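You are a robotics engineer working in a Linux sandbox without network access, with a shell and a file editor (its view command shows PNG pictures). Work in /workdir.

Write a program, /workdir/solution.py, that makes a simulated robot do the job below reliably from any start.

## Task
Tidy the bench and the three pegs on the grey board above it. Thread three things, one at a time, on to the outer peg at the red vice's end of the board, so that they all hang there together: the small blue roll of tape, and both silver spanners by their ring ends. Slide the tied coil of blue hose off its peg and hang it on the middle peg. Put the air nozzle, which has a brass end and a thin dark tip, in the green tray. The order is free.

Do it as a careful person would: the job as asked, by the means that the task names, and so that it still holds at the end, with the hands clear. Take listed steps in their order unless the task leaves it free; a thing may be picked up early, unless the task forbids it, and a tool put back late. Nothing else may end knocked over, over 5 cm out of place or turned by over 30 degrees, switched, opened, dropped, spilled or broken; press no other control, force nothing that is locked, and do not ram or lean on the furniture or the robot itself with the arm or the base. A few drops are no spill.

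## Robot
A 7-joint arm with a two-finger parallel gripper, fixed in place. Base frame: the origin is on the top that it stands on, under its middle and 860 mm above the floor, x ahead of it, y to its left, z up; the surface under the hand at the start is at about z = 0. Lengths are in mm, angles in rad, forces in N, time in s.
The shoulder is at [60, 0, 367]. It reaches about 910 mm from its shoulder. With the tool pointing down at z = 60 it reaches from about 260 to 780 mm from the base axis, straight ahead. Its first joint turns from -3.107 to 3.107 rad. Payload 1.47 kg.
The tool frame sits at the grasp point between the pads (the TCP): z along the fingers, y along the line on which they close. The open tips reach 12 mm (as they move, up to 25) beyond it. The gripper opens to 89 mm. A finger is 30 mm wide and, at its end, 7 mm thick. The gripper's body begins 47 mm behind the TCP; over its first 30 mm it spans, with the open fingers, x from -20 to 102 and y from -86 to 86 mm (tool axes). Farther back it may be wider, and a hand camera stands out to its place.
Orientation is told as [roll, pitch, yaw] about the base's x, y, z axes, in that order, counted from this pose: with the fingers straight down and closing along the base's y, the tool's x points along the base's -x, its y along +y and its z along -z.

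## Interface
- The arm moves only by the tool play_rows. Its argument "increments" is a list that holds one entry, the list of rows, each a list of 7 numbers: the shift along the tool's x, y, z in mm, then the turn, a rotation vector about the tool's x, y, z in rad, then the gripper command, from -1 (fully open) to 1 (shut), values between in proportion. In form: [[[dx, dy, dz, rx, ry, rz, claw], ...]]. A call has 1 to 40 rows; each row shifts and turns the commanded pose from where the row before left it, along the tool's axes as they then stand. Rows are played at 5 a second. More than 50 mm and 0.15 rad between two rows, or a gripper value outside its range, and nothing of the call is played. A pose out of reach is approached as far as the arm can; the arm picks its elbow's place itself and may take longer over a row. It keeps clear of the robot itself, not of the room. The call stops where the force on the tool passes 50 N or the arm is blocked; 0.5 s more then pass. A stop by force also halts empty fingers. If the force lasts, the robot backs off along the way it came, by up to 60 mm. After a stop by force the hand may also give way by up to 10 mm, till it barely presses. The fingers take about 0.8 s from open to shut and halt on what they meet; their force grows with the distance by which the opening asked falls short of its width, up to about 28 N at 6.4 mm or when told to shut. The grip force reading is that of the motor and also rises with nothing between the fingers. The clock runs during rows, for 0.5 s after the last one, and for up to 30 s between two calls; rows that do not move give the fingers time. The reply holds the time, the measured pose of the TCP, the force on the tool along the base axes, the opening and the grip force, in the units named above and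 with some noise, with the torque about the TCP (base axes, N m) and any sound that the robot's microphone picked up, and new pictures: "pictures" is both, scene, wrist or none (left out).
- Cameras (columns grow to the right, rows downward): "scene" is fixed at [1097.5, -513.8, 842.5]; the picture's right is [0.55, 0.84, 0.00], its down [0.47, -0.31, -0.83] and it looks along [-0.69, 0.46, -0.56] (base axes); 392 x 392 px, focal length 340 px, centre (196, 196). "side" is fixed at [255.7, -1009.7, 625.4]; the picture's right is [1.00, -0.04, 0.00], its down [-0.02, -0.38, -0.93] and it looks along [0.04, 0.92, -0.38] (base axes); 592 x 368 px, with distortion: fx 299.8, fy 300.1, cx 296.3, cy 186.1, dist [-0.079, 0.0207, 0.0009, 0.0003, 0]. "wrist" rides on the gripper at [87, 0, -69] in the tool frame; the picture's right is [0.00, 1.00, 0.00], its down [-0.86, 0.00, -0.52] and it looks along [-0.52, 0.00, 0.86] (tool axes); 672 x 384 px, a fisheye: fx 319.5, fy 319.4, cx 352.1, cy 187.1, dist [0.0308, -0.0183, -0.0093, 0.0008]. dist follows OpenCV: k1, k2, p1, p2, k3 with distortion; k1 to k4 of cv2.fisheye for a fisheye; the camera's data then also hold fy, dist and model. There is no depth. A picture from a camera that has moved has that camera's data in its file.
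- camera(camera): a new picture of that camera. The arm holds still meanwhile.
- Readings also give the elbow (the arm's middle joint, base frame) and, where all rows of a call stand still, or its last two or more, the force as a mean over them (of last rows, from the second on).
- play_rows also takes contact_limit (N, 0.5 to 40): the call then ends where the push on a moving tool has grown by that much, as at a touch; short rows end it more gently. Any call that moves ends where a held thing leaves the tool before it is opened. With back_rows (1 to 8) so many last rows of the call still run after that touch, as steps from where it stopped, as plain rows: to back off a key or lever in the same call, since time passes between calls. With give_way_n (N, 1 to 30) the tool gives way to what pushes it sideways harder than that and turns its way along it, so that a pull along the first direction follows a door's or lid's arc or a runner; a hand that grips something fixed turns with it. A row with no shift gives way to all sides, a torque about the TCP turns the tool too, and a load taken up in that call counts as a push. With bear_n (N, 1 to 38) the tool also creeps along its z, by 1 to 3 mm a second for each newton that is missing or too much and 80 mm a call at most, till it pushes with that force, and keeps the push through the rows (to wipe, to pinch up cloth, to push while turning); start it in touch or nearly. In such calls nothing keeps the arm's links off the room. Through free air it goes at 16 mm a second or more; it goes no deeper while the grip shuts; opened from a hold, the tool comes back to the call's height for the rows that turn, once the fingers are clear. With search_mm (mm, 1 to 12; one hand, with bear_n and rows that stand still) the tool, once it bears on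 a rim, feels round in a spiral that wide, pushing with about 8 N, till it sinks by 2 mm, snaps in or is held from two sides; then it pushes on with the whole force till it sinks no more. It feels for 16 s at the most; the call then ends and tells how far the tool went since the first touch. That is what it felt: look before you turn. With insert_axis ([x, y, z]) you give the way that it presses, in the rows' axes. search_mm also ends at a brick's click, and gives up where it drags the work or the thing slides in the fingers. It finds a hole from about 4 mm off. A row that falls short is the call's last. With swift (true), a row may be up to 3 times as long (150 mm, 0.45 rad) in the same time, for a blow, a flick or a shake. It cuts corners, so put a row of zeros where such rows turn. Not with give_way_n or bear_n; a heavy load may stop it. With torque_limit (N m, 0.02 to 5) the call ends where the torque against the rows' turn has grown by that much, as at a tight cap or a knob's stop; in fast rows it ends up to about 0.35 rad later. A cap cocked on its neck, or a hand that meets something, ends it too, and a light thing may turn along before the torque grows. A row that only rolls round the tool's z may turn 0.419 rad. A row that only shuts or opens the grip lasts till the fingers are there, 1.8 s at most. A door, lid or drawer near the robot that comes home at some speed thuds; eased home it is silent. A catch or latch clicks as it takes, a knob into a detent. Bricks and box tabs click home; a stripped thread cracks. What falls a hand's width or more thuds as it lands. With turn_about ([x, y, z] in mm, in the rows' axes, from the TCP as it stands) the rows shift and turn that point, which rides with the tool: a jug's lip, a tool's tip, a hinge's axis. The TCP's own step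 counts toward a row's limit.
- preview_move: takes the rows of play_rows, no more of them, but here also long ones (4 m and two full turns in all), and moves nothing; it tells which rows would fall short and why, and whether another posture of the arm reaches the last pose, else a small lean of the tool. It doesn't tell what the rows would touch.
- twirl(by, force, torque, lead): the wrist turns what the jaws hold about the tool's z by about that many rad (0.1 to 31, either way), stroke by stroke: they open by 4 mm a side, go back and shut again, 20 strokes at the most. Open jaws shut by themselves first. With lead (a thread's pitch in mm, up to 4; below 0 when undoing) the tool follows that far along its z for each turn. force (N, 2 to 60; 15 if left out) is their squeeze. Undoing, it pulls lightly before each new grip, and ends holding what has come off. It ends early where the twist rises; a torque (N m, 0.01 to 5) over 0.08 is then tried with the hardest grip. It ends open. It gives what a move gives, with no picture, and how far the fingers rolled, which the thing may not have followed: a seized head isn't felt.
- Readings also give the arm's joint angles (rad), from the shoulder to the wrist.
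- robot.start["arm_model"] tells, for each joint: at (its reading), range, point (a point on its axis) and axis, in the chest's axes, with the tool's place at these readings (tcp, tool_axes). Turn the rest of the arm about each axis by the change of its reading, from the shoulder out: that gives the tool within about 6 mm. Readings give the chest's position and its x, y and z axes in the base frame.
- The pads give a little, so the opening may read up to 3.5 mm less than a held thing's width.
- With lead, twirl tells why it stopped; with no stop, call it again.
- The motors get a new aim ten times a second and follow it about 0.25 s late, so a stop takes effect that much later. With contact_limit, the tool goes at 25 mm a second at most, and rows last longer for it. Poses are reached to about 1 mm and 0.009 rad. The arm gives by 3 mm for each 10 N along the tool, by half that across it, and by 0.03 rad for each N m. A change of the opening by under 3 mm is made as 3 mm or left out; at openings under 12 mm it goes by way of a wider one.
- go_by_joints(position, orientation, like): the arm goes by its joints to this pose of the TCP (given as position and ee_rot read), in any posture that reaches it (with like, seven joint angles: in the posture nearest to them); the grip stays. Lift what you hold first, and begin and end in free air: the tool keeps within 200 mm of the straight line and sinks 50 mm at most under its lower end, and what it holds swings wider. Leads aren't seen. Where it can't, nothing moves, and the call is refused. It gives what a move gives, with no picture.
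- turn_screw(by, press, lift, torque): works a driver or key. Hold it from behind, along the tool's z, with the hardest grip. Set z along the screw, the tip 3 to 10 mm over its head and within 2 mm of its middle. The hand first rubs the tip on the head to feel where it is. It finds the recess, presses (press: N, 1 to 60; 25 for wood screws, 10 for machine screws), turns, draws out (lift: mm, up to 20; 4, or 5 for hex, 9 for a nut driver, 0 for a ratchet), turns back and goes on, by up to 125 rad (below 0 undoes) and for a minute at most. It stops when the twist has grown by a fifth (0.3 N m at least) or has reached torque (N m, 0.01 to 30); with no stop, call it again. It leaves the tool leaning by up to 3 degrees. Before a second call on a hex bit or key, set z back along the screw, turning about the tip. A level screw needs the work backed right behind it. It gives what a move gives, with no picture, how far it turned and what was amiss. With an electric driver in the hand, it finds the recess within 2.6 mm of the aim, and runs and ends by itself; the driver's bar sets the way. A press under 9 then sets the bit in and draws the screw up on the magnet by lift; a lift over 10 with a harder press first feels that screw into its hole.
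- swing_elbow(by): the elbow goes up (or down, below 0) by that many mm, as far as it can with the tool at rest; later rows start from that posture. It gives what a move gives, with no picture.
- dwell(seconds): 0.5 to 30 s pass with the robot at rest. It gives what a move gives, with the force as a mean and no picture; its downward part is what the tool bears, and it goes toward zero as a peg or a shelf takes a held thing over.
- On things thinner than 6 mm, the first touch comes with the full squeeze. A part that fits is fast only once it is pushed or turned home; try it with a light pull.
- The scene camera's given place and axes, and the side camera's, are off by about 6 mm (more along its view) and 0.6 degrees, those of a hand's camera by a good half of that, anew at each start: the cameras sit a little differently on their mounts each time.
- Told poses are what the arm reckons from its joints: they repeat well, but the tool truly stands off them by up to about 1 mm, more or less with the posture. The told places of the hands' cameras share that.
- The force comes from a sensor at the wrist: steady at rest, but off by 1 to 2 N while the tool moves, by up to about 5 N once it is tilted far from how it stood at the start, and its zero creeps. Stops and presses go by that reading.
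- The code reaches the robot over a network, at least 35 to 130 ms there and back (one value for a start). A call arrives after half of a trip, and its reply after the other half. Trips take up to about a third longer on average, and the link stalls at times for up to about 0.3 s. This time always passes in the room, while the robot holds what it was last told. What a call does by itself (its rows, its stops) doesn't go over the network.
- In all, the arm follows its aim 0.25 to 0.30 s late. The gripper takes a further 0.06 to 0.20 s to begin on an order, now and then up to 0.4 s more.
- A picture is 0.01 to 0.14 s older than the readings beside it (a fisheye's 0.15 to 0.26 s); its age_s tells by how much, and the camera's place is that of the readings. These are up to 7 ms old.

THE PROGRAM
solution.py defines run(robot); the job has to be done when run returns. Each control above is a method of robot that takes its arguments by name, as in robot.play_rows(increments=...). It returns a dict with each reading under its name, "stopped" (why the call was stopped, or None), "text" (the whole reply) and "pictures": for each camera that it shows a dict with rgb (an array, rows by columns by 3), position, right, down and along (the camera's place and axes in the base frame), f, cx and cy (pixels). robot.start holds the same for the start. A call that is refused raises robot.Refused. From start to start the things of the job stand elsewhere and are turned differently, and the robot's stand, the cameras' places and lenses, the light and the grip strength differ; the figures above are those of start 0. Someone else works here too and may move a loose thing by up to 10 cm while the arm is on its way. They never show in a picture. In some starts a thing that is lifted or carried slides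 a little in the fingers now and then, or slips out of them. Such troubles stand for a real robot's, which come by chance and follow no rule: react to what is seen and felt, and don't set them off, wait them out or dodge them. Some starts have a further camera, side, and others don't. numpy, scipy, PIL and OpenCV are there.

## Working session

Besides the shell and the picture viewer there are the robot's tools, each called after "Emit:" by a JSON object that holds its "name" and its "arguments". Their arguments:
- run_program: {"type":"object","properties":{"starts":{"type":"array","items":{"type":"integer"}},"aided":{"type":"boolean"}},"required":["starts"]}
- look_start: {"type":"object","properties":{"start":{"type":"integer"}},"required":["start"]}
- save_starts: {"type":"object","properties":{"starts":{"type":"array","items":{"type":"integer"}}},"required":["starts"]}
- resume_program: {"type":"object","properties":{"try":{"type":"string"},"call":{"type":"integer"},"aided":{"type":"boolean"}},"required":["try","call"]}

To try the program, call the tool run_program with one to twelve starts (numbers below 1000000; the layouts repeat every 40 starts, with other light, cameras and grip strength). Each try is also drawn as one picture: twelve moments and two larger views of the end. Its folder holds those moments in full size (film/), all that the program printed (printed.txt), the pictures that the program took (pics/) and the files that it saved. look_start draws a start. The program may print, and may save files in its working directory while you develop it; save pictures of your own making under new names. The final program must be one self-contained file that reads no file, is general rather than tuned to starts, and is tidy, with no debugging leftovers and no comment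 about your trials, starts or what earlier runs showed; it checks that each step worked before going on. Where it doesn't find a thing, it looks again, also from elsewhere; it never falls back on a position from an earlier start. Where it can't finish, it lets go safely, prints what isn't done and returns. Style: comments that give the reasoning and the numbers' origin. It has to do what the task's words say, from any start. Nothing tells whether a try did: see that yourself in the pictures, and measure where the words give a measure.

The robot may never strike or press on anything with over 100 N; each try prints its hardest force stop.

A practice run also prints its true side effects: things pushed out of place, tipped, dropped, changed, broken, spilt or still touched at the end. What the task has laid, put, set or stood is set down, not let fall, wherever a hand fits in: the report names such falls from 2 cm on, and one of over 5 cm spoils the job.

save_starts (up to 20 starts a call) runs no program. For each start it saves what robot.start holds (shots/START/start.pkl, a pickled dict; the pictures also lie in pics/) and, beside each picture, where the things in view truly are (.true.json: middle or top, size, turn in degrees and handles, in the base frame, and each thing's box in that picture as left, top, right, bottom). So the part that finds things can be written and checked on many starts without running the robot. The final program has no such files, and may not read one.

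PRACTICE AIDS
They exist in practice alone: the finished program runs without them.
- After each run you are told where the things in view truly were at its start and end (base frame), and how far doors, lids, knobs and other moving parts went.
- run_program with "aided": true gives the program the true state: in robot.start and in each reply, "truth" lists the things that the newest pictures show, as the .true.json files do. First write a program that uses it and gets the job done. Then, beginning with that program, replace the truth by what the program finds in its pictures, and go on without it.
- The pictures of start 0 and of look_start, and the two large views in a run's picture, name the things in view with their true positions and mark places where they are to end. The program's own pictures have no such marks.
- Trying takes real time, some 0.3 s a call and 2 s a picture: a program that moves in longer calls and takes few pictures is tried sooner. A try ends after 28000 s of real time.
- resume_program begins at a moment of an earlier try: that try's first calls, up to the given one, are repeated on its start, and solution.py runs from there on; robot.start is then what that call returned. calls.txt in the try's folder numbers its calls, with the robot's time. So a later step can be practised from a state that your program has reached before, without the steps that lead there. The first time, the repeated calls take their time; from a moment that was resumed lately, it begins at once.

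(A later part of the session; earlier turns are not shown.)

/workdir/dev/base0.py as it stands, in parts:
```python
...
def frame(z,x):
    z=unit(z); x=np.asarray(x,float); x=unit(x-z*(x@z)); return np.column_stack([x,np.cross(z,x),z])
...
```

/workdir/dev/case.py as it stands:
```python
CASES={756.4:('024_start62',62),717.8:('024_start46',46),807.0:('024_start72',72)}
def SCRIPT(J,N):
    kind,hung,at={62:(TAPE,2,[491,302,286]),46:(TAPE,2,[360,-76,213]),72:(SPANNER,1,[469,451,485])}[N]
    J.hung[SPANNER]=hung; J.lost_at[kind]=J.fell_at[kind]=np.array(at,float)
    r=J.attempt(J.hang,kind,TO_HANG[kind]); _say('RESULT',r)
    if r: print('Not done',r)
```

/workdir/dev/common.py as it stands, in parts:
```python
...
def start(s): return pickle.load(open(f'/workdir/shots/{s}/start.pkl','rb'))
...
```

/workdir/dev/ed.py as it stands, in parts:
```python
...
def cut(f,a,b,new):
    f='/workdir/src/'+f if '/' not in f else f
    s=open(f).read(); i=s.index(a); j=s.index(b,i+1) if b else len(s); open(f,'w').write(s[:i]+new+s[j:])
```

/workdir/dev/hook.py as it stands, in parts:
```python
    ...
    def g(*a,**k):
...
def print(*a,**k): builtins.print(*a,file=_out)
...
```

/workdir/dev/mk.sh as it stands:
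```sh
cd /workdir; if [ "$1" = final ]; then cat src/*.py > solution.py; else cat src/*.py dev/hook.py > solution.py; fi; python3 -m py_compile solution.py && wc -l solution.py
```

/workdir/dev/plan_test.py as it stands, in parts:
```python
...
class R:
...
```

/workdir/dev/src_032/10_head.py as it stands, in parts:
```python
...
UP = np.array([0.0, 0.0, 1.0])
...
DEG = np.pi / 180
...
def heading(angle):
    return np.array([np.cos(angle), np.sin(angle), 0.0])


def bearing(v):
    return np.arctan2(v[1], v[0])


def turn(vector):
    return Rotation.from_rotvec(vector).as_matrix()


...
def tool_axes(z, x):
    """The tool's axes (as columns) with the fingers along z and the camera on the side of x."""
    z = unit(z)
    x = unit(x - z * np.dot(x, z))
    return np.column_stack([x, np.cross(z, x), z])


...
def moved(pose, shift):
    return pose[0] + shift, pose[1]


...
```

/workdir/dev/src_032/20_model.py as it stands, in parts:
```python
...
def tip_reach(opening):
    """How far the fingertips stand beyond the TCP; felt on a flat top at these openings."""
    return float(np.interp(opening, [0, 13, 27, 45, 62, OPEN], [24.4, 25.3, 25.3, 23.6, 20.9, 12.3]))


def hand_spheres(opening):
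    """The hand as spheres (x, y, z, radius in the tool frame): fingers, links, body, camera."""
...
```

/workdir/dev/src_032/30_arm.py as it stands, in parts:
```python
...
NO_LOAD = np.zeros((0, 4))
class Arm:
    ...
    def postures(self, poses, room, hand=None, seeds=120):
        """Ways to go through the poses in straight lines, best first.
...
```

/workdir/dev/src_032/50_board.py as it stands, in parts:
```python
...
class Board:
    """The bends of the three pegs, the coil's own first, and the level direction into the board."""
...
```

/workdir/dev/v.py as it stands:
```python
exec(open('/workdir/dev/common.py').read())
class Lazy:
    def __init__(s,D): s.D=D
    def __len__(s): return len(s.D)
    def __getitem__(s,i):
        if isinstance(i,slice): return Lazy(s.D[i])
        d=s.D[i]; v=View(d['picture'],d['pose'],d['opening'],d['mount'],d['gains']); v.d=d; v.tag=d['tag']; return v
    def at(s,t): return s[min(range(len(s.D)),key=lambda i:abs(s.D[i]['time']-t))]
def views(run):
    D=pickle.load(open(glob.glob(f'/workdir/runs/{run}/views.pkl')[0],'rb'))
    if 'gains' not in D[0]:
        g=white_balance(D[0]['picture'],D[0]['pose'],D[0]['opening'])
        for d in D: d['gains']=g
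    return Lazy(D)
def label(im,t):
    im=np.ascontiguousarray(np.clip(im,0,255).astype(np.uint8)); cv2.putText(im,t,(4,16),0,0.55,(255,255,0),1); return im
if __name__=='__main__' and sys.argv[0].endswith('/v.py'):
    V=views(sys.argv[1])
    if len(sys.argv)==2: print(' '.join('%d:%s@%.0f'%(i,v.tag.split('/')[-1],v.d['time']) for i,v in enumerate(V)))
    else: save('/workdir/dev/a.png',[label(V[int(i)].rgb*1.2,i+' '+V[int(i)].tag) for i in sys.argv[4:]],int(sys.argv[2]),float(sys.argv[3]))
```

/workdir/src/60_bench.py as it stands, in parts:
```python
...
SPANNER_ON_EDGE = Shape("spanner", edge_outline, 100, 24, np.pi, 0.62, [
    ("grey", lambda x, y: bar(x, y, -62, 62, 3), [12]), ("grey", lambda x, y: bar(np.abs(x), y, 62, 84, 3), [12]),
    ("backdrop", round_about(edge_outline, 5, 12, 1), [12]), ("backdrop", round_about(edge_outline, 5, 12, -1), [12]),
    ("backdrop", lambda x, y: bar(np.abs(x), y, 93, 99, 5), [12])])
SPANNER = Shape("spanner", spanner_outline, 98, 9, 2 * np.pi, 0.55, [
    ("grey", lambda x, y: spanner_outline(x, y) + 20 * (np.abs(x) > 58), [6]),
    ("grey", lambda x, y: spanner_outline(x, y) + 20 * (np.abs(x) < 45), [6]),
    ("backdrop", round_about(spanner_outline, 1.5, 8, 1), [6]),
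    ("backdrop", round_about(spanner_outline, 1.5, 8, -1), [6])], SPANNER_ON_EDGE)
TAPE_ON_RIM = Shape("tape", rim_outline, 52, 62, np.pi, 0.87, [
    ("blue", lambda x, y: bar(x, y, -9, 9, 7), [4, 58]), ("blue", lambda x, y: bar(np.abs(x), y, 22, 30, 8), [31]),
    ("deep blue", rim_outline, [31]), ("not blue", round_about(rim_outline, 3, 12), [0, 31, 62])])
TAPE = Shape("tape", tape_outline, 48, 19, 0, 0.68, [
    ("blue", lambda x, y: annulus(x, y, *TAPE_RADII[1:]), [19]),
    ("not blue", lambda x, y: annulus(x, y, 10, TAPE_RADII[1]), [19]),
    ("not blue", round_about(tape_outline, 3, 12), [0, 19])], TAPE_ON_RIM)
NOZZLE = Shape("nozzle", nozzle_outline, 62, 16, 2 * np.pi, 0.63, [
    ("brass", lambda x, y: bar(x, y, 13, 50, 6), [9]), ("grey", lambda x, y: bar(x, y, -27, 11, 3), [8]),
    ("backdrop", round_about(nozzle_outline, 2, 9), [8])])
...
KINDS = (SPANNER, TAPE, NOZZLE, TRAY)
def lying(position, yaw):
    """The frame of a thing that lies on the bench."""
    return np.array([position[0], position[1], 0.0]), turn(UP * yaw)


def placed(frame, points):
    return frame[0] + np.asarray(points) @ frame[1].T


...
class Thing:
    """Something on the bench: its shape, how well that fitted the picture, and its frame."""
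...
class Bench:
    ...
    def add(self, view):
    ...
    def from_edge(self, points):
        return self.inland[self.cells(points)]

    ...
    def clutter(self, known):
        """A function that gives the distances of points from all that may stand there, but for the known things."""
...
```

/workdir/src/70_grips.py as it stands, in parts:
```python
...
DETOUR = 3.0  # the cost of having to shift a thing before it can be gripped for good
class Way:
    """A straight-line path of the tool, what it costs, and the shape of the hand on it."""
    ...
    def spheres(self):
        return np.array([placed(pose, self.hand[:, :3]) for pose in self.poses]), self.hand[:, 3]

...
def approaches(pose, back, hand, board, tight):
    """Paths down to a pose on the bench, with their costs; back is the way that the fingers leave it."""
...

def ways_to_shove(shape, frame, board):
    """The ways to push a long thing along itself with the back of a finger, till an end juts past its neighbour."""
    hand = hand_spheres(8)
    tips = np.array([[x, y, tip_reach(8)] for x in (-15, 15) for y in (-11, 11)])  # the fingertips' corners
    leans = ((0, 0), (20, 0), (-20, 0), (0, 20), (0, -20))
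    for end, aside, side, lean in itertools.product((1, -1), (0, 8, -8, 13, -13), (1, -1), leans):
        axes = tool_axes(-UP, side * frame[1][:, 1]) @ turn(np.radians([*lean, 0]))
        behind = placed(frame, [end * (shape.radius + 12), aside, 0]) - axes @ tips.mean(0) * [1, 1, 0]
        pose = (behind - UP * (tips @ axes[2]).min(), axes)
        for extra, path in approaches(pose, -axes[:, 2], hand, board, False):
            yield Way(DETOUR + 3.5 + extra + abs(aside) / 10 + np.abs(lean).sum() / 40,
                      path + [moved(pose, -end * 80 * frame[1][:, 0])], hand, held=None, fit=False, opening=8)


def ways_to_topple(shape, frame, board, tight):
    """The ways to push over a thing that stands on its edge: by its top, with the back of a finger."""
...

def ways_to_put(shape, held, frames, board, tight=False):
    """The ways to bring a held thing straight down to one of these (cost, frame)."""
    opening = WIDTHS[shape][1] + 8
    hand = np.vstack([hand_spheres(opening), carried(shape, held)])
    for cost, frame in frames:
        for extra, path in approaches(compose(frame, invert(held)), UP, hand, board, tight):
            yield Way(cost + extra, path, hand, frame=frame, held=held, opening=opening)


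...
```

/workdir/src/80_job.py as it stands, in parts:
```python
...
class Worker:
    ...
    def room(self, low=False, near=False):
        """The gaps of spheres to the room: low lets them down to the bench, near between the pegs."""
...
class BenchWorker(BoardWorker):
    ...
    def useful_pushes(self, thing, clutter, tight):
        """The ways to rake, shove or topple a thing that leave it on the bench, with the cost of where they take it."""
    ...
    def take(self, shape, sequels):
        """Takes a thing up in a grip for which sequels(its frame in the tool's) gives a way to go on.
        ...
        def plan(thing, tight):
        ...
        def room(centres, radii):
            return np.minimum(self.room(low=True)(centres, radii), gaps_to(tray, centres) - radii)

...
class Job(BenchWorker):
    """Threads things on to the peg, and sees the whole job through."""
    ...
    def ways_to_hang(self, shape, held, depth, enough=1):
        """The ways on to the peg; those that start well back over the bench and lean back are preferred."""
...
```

Emit:
{"name": "resume_program", "arguments": {"try": "024_start72", "call": 451}}

```text
start 72: the program ran to its end; ended at 987 s after 80 calls; force stops 0; side effects: none; picture: runs/033_start72/film.png
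truly, at the start (base frame, mm): insulating tape middle [337.0, -67.0, 10.0], turned -126.0 degrees; right peg top [470.0, 580.0, 463.0], turned 0.0 degrees; spanner middle [219.0, 145.0, 4.0], turned 27.0 degrees; spanner middle [469.0, 156.0, 4.0], turned 50.0 degrees; tied hose coil middle [150.0, 582.0, 405.0], turned 0.0 degrees; middle peg top [310.0, 580.0, 463.0], turned 0.0 degrees; brass air nozzle middle [564.0, 320.0, 7.0], turned 78.0 degrees; green pass tray middle [508.0, -15.0, 15.0], turned -39.0 degrees
truly, at the end (base frame, mm): insulating tape middle [337.0, -67.0, 10.0], turned -126.0 degrees; right peg top [470.0, 580.0, 463.0], turned 0.0 degrees; spanner middle [502.0, 568.0, 12.0], turned -160.0 degrees; spanner middle [471.0, 592.0, 380.0], turned -59.0 degrees; tied hose coil middle [309.0, 590.0, 405.0], turned -7.0 degrees; middle peg top [310.0, 580.0, 463.0], turned 0.0 degrees; brass air nozzle middle [506.0, -13.0, 11.0], turned -81.0 degrees; green pass tray middle [508.0, -15.0, 15.0], turned -39.0 degrees; gauge plunger middle [340.0, 350.0, 125.0], slid to -0.0 (shut 0.0, open 40.0); test cylinder rod middle [94.0, 460.0, 40.0], slid to 0.0 (shut 0.0, open 60.0); throttle knob middle [110.0, 385.0, 41.0], turned to 90.0 degrees (shut -90.0, open 90.0); hand valve lever middle [13.0, 387.0, 94.0], turned to -20.0 degrees (shut -20.0, open 20.0); steel setting disc middle [290.0, 250.0, 5.0], turned 0.0 degrees; flat screwdriver middle [50.0, 290.0, 15.0], turned 3.0 degrees; red air valve lever middle [-150.0, 512.0, 195.0], turned to 0.0 degrees (shut 90.0, open 0.0)
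truly, parts that move: gauge plunger slides from 0 (shut) to 40 (open) mm: -0 at the start, -0 to -0 on the way, -0 at the end; test cylinder rod slides from 0 (shut) to 60 (open) mm: 0 at the start, 0 to 0 on the way, 0 at the end; throttle knob turns from -90 (shut) to 90 (open) degrees: 90 at the start, 90 to 90 on the way, 90 at the end; hand valve lever turns from -20 (shut) to 20 (open) degrees: -20 at the start, -20 to -20 on the way, -20 at the end; red air valve lever turns from 90 (shut) to 0 (open) degrees: 0 at the start, 0 to 0 on the way, 0 at the end; vice jaw slides from 0 (shut) to 80 (open) mm: -0 at the start, -0 to -0 on the way, -0 at the end; vice screw bar turns from 0 (shut) to 200 (open) degrees: -0 at the start, -0 to -0 on the way, -0 at the end
 869.2    ! begin() Failed('the arm has no way there')
 888.1    ! begin() Failed('the arm has no way there')
 914.1    ! begin() Failed('the arm has no way there')
 941.3    ! begin() Failed('the arm has no way there')
 960.2    ! begin() Failed('the arm has no way there')
 987.4    ! begin() Failed('the arm has no way there')
Not done the arm has no way there
 987.4  END views 19 cpu 103
```

```bash
cd /workdir; cut -c1-150 runs/033_start72/log.txt | sed 's/  */ /g' | head -12; cat > dev/st.py <<'E'
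# state(run(s), t): a Job as it stood at that time
exec(open('/workdir/dev/v.py').read())
exec(open('/workdir/dev/plan_test.py').read().split("if __name__")[0].split("\n",1)[1])
def state(N,*runs):
    r=R(); r.start=start(N); J=Job(r); J.peg=2
    for run,t in runs:
        for v in views(run):
            if v.d['time']<=t:
                if v.d['board']: J.board=Board(*v.d['board'])
                if v.d['held'] is None and not v.tag.startswith(('find_board','move_coil')) and v.tag!='hang': J.bench.add(v)
    return J
E
head -3 dev/plan_test.py; cat > dev/t.py <<'E'
exec(open('/workdir/dev/st.py').read())
J=state(72,('024_start72',780),('033_start72',870))
th=Thing(SPANNER_ON_EDGE,0.8,lying([502,569],20*DEG)); J.seen[SPANNER]=[th]
cl=J.clutter(th); room=J.room(low=True)
W=list(ways_to_topple(th.shape,th.frame,J.board,True)); U=list(J.useful_pushes(th,cl,True)); print(len(W),len(U),J.bench.from_edge(th.points).min())
for w in U[:40]:
    c,r=w.spheres(); g=room(c,r); k=np.unravel_index(g.argmin(),g.shape)
    print('%.1f'%w.cost,w.path[0][0],w.path[-1][0],w.path[-1][1][:,2],'room %.0f'%g.min(),c[k],r[k[1]],len(J.arm.postures(w.path,room,w.hand,seeds=40)))
E
python3 dev/t.py
```

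```text
 805.2 > hang(spanner 2)
 805.2 > take(spanner )
 838.8 round [469. 451. 485.] {'spanner': ['^0.80 [501.8 570.1]/20'], 'tape': [], 'nozzle': [], 'tray': ['0.86 [508.7 -13.6]/141']}
 864.0 round [501.8 570.1 0. ] {'spanner': ['^0.80 [501.8 570.1]/20'], 'tape': [], 'nozzle': [], 'tray': ['0.86 [508.7 -13.6]/141']}
 869.2 ! begin() Failed('the arm has no way there')
 869.2 ! take(spanner ) Failed('the arm has no way there')
 869.2 ! hang(spanner 2) Failed('the arm has no way there')
 869.2 > hang(spanner 2)
 869.2 > take(spanner )
 882.6 round [469. 451. 485.] {'spanner': ['^0.63 [505.3 574.5]/18'], 'tape': [], 'nozzle': [], 'tray': ['0.86 [508.7 -13.6]/141']}
 888.1 ! begin() Failed('the arm has no way there')
 888.1 ! take(spanner ) Failed('the arm has no way there')
exec(open('/workdir/dev/v.py').read())
class R:
    class Refused(Exception): pass
288 144 48.0
-0.7 [489.69 602.83 301.28] [506.1  557.72  36.95] [ 0.  0. -1.] room -35 [468.78 612.25 418.13] 35.0 0
-0.4 [489.54 502.83 301.28] [506.1  557.72  36.95] [ 0.  0. -1.] room -35 [472.51 538.65 370.05] 35.0 0
-0.0 [549.69 602.83 301.28] [506.1  557.72  36.95] [ 0.  0. -1.] room -35 [528.78 612.25 418.13] 35.0 0
0.3 [619.69 602.83 301.28] [506.1  557.72  36.95] [ 0.  0. -1.] room -35 [598.78 612.25 418.13] 35.0 0
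-0.0 [532.11 645.26 301.28] [506.1  557.72  36.95] [ 0.  0. -1.] room -35 [511.21 654.67 418.13] 35.0 0
0.3 [581.61 694.75 301.28] [506.1  557.72  36.95] [ 0.  0. -1.] room -35 [560.71 704.17 418.13] 35.0 0
-0.0 [489.69 662.83 301.28] [506.1  557.72  36.95] [ 0.  0. -1.] room -35 [468.78 672.25 418.13] 35.0 0
0.3 [489.69 732.83 301.28] [506.1  557.72  36.95] [ 0.  0. -1.] room -35 [468.78 742.25 418.13] 35.0 0
-0.0 [447.26 645.26 301.28] [506.1  557.72  36.95] [ 0.  0. -1.] room -35 [426.36 654.67 418.13] 35.0 0
0.3 [397.76 694.75 301.28] [506.1  557.72  36.95] [ 0.  0. -1.] room -35 [376.86 704.17 418.13] 35.0 0
-0.0 [429.69 602.83 301.28] [506.1  557.72  36.95] [ 0.  0. -1.] room -35 [408.78 612.25 418.13] 35.0 0
0.3 [359.69 602.83 301.28] [506.1  557.72  36.95] [ 0.  0. -1.] room -35 [338.78 612.25 418.13] 35.0 0
-0.0 [447.26 560.4  301.28] [506.1  557.72  36.95] [ 0.  0. -1.] room -35 [426.36 569.82 418.13] 35.0 0
0.3 [397.76 510.91 301.28] [506.1  557.72  36.95] [ 0.  0. -1.] room -35 [403.68 544.7  370.05] 35.0 0
-0.0 [489.69 542.83 301.28] [506.1  557.72  36.95] [ 0.  0. -1.] room -35 [468.78 552.25 418.13] 35.0 0
0.3 [489.69 472.83 301.28] [506.1  557.72  36.95] [ 0.  0. -1.] room -35 [476.48 550.05 321.83] 35.0 0
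-0.0 [532.11 560.4  301.28] [506.1  557.72  36.95] [ 0.  0. -1.] room -35 [511.21 569.82 418.13] 35.0 0
0.3 [581.61 510.91 301.28] [506.1  557.72  36.95] [ 0.  0. -1.] room -35 [541.57 544.7  370.05] 35.0 0
0.3 [459.17 591.72 302.45] [498.08 554.8   35.45] [ 0.32  0.12 -0.94] room -35 [415.77 592.95 413.34] 35.0 0
0.6 [459.02 491.72 302.45] [498.08 554.8   35.45] [ 0.32  0.12 -0.94] room -35 [415.7  542.95 312.72] 35.0 0
1.0 [519.17 591.72 302.45] [498.08 554.8   35.45] [ 0.32  0.12 -0.94] room -35 [475.77 592.95 413.34] 35.0 0
1.3 [589.17 591.72 302.45] [498.08 554.8   35.45] [ 0.32  0.12 -0.94] room -35 [529.52 592.95 388.18] 35.0 0
1.0 [501.6  634.15 302.45] [498.08 554.8   35.45] [ 0.32  0.12 -0.94] room -35 [458.2  635.38 413.34] 35.0 0
1.3 [551.09 683.65 302.45] [498.08 554.8   35.45] [ 0.32  0.12 -0.94] room -35 [507.7  684.88 413.34] 35.0 0
1.0 [459.17 651.72 302.45] [498.08 554.8   35.45] [ 0.32  0.12 -0.94] room -35 [415.77 652.95 413.34] 35.0 0
1.3 [459.17 721.72 302.45] [498.08 554.8   35.45] [ 0.32  0.12 -0.94] room -35 [415.77 722.95 413.34] 35.0 0
1.0 [416.74 634.15 302.45] [498.08 554.8   35.45] [ 0.32  0.12 -0.94] room -35 [373.35 635.38 413.34] 35.0 0
1.3 [367.25 683.65 302.45] [498.08 554.8   35.45] [ 0.32  0.12 -0.94] room -35 [323.85 684.88 413.34] 35.0 0
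1.0 [399.17 591.72 302.45] [498.08 554.8   35.45] [ 0.32  0.12 -0.94] room -35 [355.77 592.95 413.34] 35.0 0
1.3 [329.17 591.72 302.45] [498.08 554.8   35.45] [ 0.32  0.12 -0.94] room -35 [285.77 592.95 413.34] 35.0 0
1.0 [416.74 549.3  302.45] [498.08 554.8   35.45] [ 0.32  0.12 -0.94] room -35 [373.35 550.53 413.34] 35.0 0
1.3 [367.25 499.8  302.45] [498.08 554.8   35.45] [ 0.32  0.12 -0.94] room -35 [369.81 546.99 312.72] 35.0 0
1.0 [459.17 531.72 302.45] [498.08 554.8   35.45] [ 0.32  0.12 -0.94] room -35 [415.77 541.52 384.59] 35.0 0
1.3 [459.17 461.72 302.45] [498.08 554.8   35.45] [ 0.32  0.12 -0.94] room -35 [415.77 544.2  287.57] 35.0 0
1.0 [501.6  549.3  302.45] [498.08 554.8   35.45] [ 0.32  0.12 -0.94] room -35 [458.2  550.53 413.34] 35.0 0
1.3 [551.09 499.8  302.45] [498.08 554.8   35.45] [ 0.32  0.12 -0.94] room -35 [461.73 546.99 312.72] 35.0 0
0.3 [520.2  613.94 301.28] [514.12 560.64  35.45] [-0.32 -0.12 -0.94] room -35 [499.3  623.35 418.13] 35.0 0
0.6 [520.06 513.94 301.28] [514.12 560.64  35.45] [-0.32 -0.12 -0.94] room -35 [505.9  538.31 393.91] 35.0 0
1.0 [580.2  613.94 301.28] [514.12 560.64  35.45] [-0.32 -0.12 -0.94] room -35 [559.3  623.35 418.13] 35.0 0
1.3 [650.2  613.94 301.28] [514.12 560.64  35.45] [-0.32 -0.12 -0.94] room -35 [629.3  623.35 418.13] 35.0 0
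```

```bash
cd /workdir; cat > dev/e.py <<'E'
exec(open('/workdir/dev/ed.py').read())
J='src/80_job.py'; G='src/70_grips.py'; B='src/60_bench.py'
cut(G,'def ways_to_shove','def ways_to_put','''def tips_at(point, axes):
    """The tool's pose with its shut fingertips above that point, and their lowest corner at its height."""
    corners = np.array([[x, y, tip_reach(8)] for x in (-15, 15) for y in (-11, 11)]) @ axes.T
    return point - [*corners.mean(0)[:2], corners[:, 2].min()], axes


def ways_to_shove(shape, frame, board):
    """The ways to push a long thing along itself with the back of a finger, till an end juts past its neighbour."""
    hand = hand_spheres(8)
    leans = ((0, 0), (20, 0), (-20, 0), (0, 20), (0, -20))
    for end, aside, side, lean in itertools.product((1, -1), (0, 8, -8, 13, -13), (1, -1), leans):
        axes = tool_axes(-UP, side * frame[1][:, 1]) @ turn(np.radians([*lean, 0]))
        pose = tips_at(placed(frame, [end * (shape.radius + 12), aside, 0]), axes)
        for extra, path in approaches(pose, -axes[:, 2], hand, board, False):
            yield Way(DETOUR + 3.5 + extra + abs(aside) / 10 + np.abs(lean).sum() / 40,
                      path + [moved(pose, -end * 80 * frame[1][:, 0])], hand, held=None, fit=False, opening=8)


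def ways_to_topple(shape, frame, board, tight):
    """The ways to push over, by its top, a thing that stands on its edge."""
    hand = hand_spheres(8)
    # The tips pass below its top, but above it once it lies. It falls by itself when its top has gone 18 mm.
    height = max(shape.thickness - 16, 12)
    for side, yaw, lean in itertools.product((1, -1), range(0, 360, 45), (0, 25, -25, 42, 55)):
        axes = tool_axes(-UP, frame[1] @ heading(yaw * DEG)) @ turn([0, lean * DEG, 0])
        out, behind = side * frame[1][:, 1], 36 + 16 * np.tan(abs(lean) * DEG)
        pose = tips_at(frame[0] + height * UP - behind * out, axes)
        for extra, path in approaches(pose, -axes[:, 2], hand, board, tight):
            yield Way(extra + abs(lean) / 20 + yaw % 180 / 200, path + [moved(pose, (behind + 12) * out)], hand,
                      held=None, fit=False, opening=8)


''')
E
python3 dev/e.py; cat > dev/cover.py <<'E'
exec(open('/workdir/dev/st.py').read())
J=state(72,('024_start72',780),('033_start72',870))
class Got(Exception): pass
def plan_of(kind,th,tight):
    out=[]
    def come_to(k,plan): out.append(plan(th,tight)[0]); raise Got
    J.come_to=come_to; J.arm.set_opening=lambda o:o
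    J.seen={k:[] for k in KINDS}; J.seen[kind]=[th]
    try: J.take(kind,(lambda held: J.ways_to_hang(kind,held,40)) if kind is not NOZZLE else lambda held:[Way(0,[J.arm.pose],NO_LOAD)])
    except Got: return out[0]
if __name__=='__main__':
  rng=np.random.default_rng(1)
  for kind,shape in ((SPANNER,SPANNER),(SPANNER,SPANNER_ON_EDGE),(TAPE,TAPE),(TAPE,TAPE_ON_RIM)):
    print(shape.name,shape is kind)
    for y in (480,540,600):
        row=[]
        for x in (310,400,470,540,610):
            th=Thing(shape,0.9,lying([x,y],rng.uniform(0,2*np.pi))); t=time.time()
            W=plan_of(kind,th,False)
            if not W or W[0].crowded>1.5: W=plan_of(kind,th,True)
            row.append('%4d:%-12s'%(bearing(th.frame[1][:,0])/DEG,'NONE' if not W else '%s%.1f cr%.1f'%('P' if W[0].held is None else 'G' if W[0].fit else 'U',W[0].cost,W[0].crowded)))
        print(y,*row,flush=True)
E
time python3 dev/cover.py
```

```text
spanner True
480 -175:G0.7 cr2.2    -17:G0.3 cr0.0     51:G1.1 cr0.0    -18:P4.2 cr0.0    112:P10.0 cr0.0 
540  152:U6.8 cr0.5    -62:G1.4 cr0.0    147:U1.8 cr0.0   -162:U4.8 cr0.0      9:U4.0 cr0.0  
600  -88:U5.5 cr8.1   -166:P6.0 cr0.0    118:U3.1 cr0.0    -76:U8.1 cr0.9    109:P10.9 cr11.3
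spanner False
480  163:P1.5 cr6.7     48:P11.4 cr0.0   145:P1.5 cr0.0     73:P-0.1 cr0.8    94:P2.3 cr9.7  
540  -89:P4.3 cr0.9    100:P6.1 cr0.0    174:P1.5 cr0.0     -6:P2.8 cr0.0    -13:P14.5 cr1.0 
600  -99:NONE         -165:NONE           99:NONE           57:P3.5 cr1.3    -10:NONE        
tape True
480 -174:G0.3 cr1.5     41:G0.3 cr0.0   -135:G0.3 cr0.0    -80:G0.3 cr0.0   -139:G1.8 cr0.0  
540  -29:G1.1 cr0.0     14:G1.8 cr0.0   -169:G1.1 cr0.0    165:G1.1 cr0.0     22:G2.5 cr0.0  
600 -129:G3.1 cr0.0    -53:G3.1 cr0.0   -146:G3.1 cr0.0     93:G2.5 cr0.9    -57:G2.5 cr4.2  
tape False
480 -176:P2.0 cr8.1   -176:P3.1 cr0.0    -88:P0.7 cr0.0     53:P0.6 cr0.0    -64:P16.1 cr0.7 
540 -114:P2.9 cr0.0    -76:P1.4 cr0.0     68:P1.8 cr0.0    -71:P0.9 cr0.0     68:P2.9 cr10.2 
600   29:NONE          -52:NONE          -49:NONE          -44:NONE          169:NONE        
real	1m55.362s
user	1m57.511s
sys	0m1.081s
```

```bash
cd /workdir; cat src/*.py dev/hook.py dev/resume.py dev/case.py > solution.py; python3 -m py_compile solution.py
```

```text
(no output)
```

Emit:
{"name": "resume_program", "arguments": {"try": "024_start72", "call": 451}}

```text
start 72: the program ran to its end; ended at 1264 s after 185 calls; force stops 0; side effects: none; picture: runs/034_start72/film.png
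truly, at the start (base frame, mm): insulating tape middle [337.0, -67.0, 10.0], turned -126.0 degrees; right peg top [470.0, 580.0, 463.0], turned 0.0 degrees; spanner middle [219.0, 145.0, 4.0], turned 27.0 degrees; spanner middle [469.0, 156.0, 4.0], turned 50.0 degrees; tied hose coil middle [150.0, 582.0, 405.0], turned 0.0 degrees; middle peg top [310.0, 580.0, 463.0], turned 0.0 degrees; brass air nozzle middle [564.0, 320.0, 7.0], turned 78.0 degrees; green pass tray middle [508.0, -15.0, 15.0], turned -39.0 degrees
truly, at the end (base frame, mm): insulating tape middle [337.0, -67.0, 10.0], turned -126.0 degrees; right peg top [470.0, 580.0, 463.0], turned 0.0 degrees; spanner middle [471.0, 585.0, 380.0], turned -57.0 degrees; spanner middle [471.0, 595.0, 380.0], turned -54.0 degrees; tied hose coil middle [309.0, 590.0, 405.0], turned -7.0 degrees; middle peg top [310.0, 580.0, 463.0], turned 0.0 degrees; brass air nozzle middle [506.0, -13.0, 11.0], turned -81.0 degrees; green pass tray middle [508.0, -15.0, 15.0], turned -39.0 degrees; gauge plunger middle [340.0, 350.0, 125.0], slid to -0.0 (shut 0.0, open 40.0); throttle knob middle [110.0, 385.0, 41.0], turned to 90.0 degrees (shut -90.0, open 90.0); steel setting disc middle [290.0, 250.0, 5.0], turned 0.0 degrees
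truly, parts that move: gauge plunger slides from 0 (shut) to 40 (open) mm: -0 at the start, -0 to -0 on the way, -0 at the end; test cylinder rod slides from 0 (shut) to 60 (open) mm: 0 at the start, 0 to 0 on the way, 0 at the end; throttle knob turns from -90 (shut) to 90 (open) degrees: 90 at the start, 90 to 90 on the way, 90 at the end; hand valve lever turns from -20 (shut) to 20 (open) degrees: -20 at the start, -20 to -20 on the way, -20 at the end; red air valve lever turns from 90 (shut) to 0 (open) degrees: 0 at the start, 0 to 0 on the way, 0 at the end; vice jaw slides from 0 (shut) to 80 (open) mm: -0 at the start, -0 to -0 on the way, -0 at the end; vice screw bar turns from 0 (shut) to 200 (open) degrees: -0 at the start, -0 to -0 on the way, -0 at the end
1024.1    ! begin() Failed('the held thing left the tool; the commanded pose is now the measured one')
1083.3   ! take(spanner ) Failed('stopped in row 5: the held thing left the tool; the commanded pose is now the measured one')
1141.9   ! take(spanner ) Failed('stopped in row 5: the held thing left the tool; the commanded pose is now the measured one')
1264.5  END views 24 cpu 115
```

```bash
cd /workdir; sh dev/mk.sh
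```

```text
2081 solution.py
```

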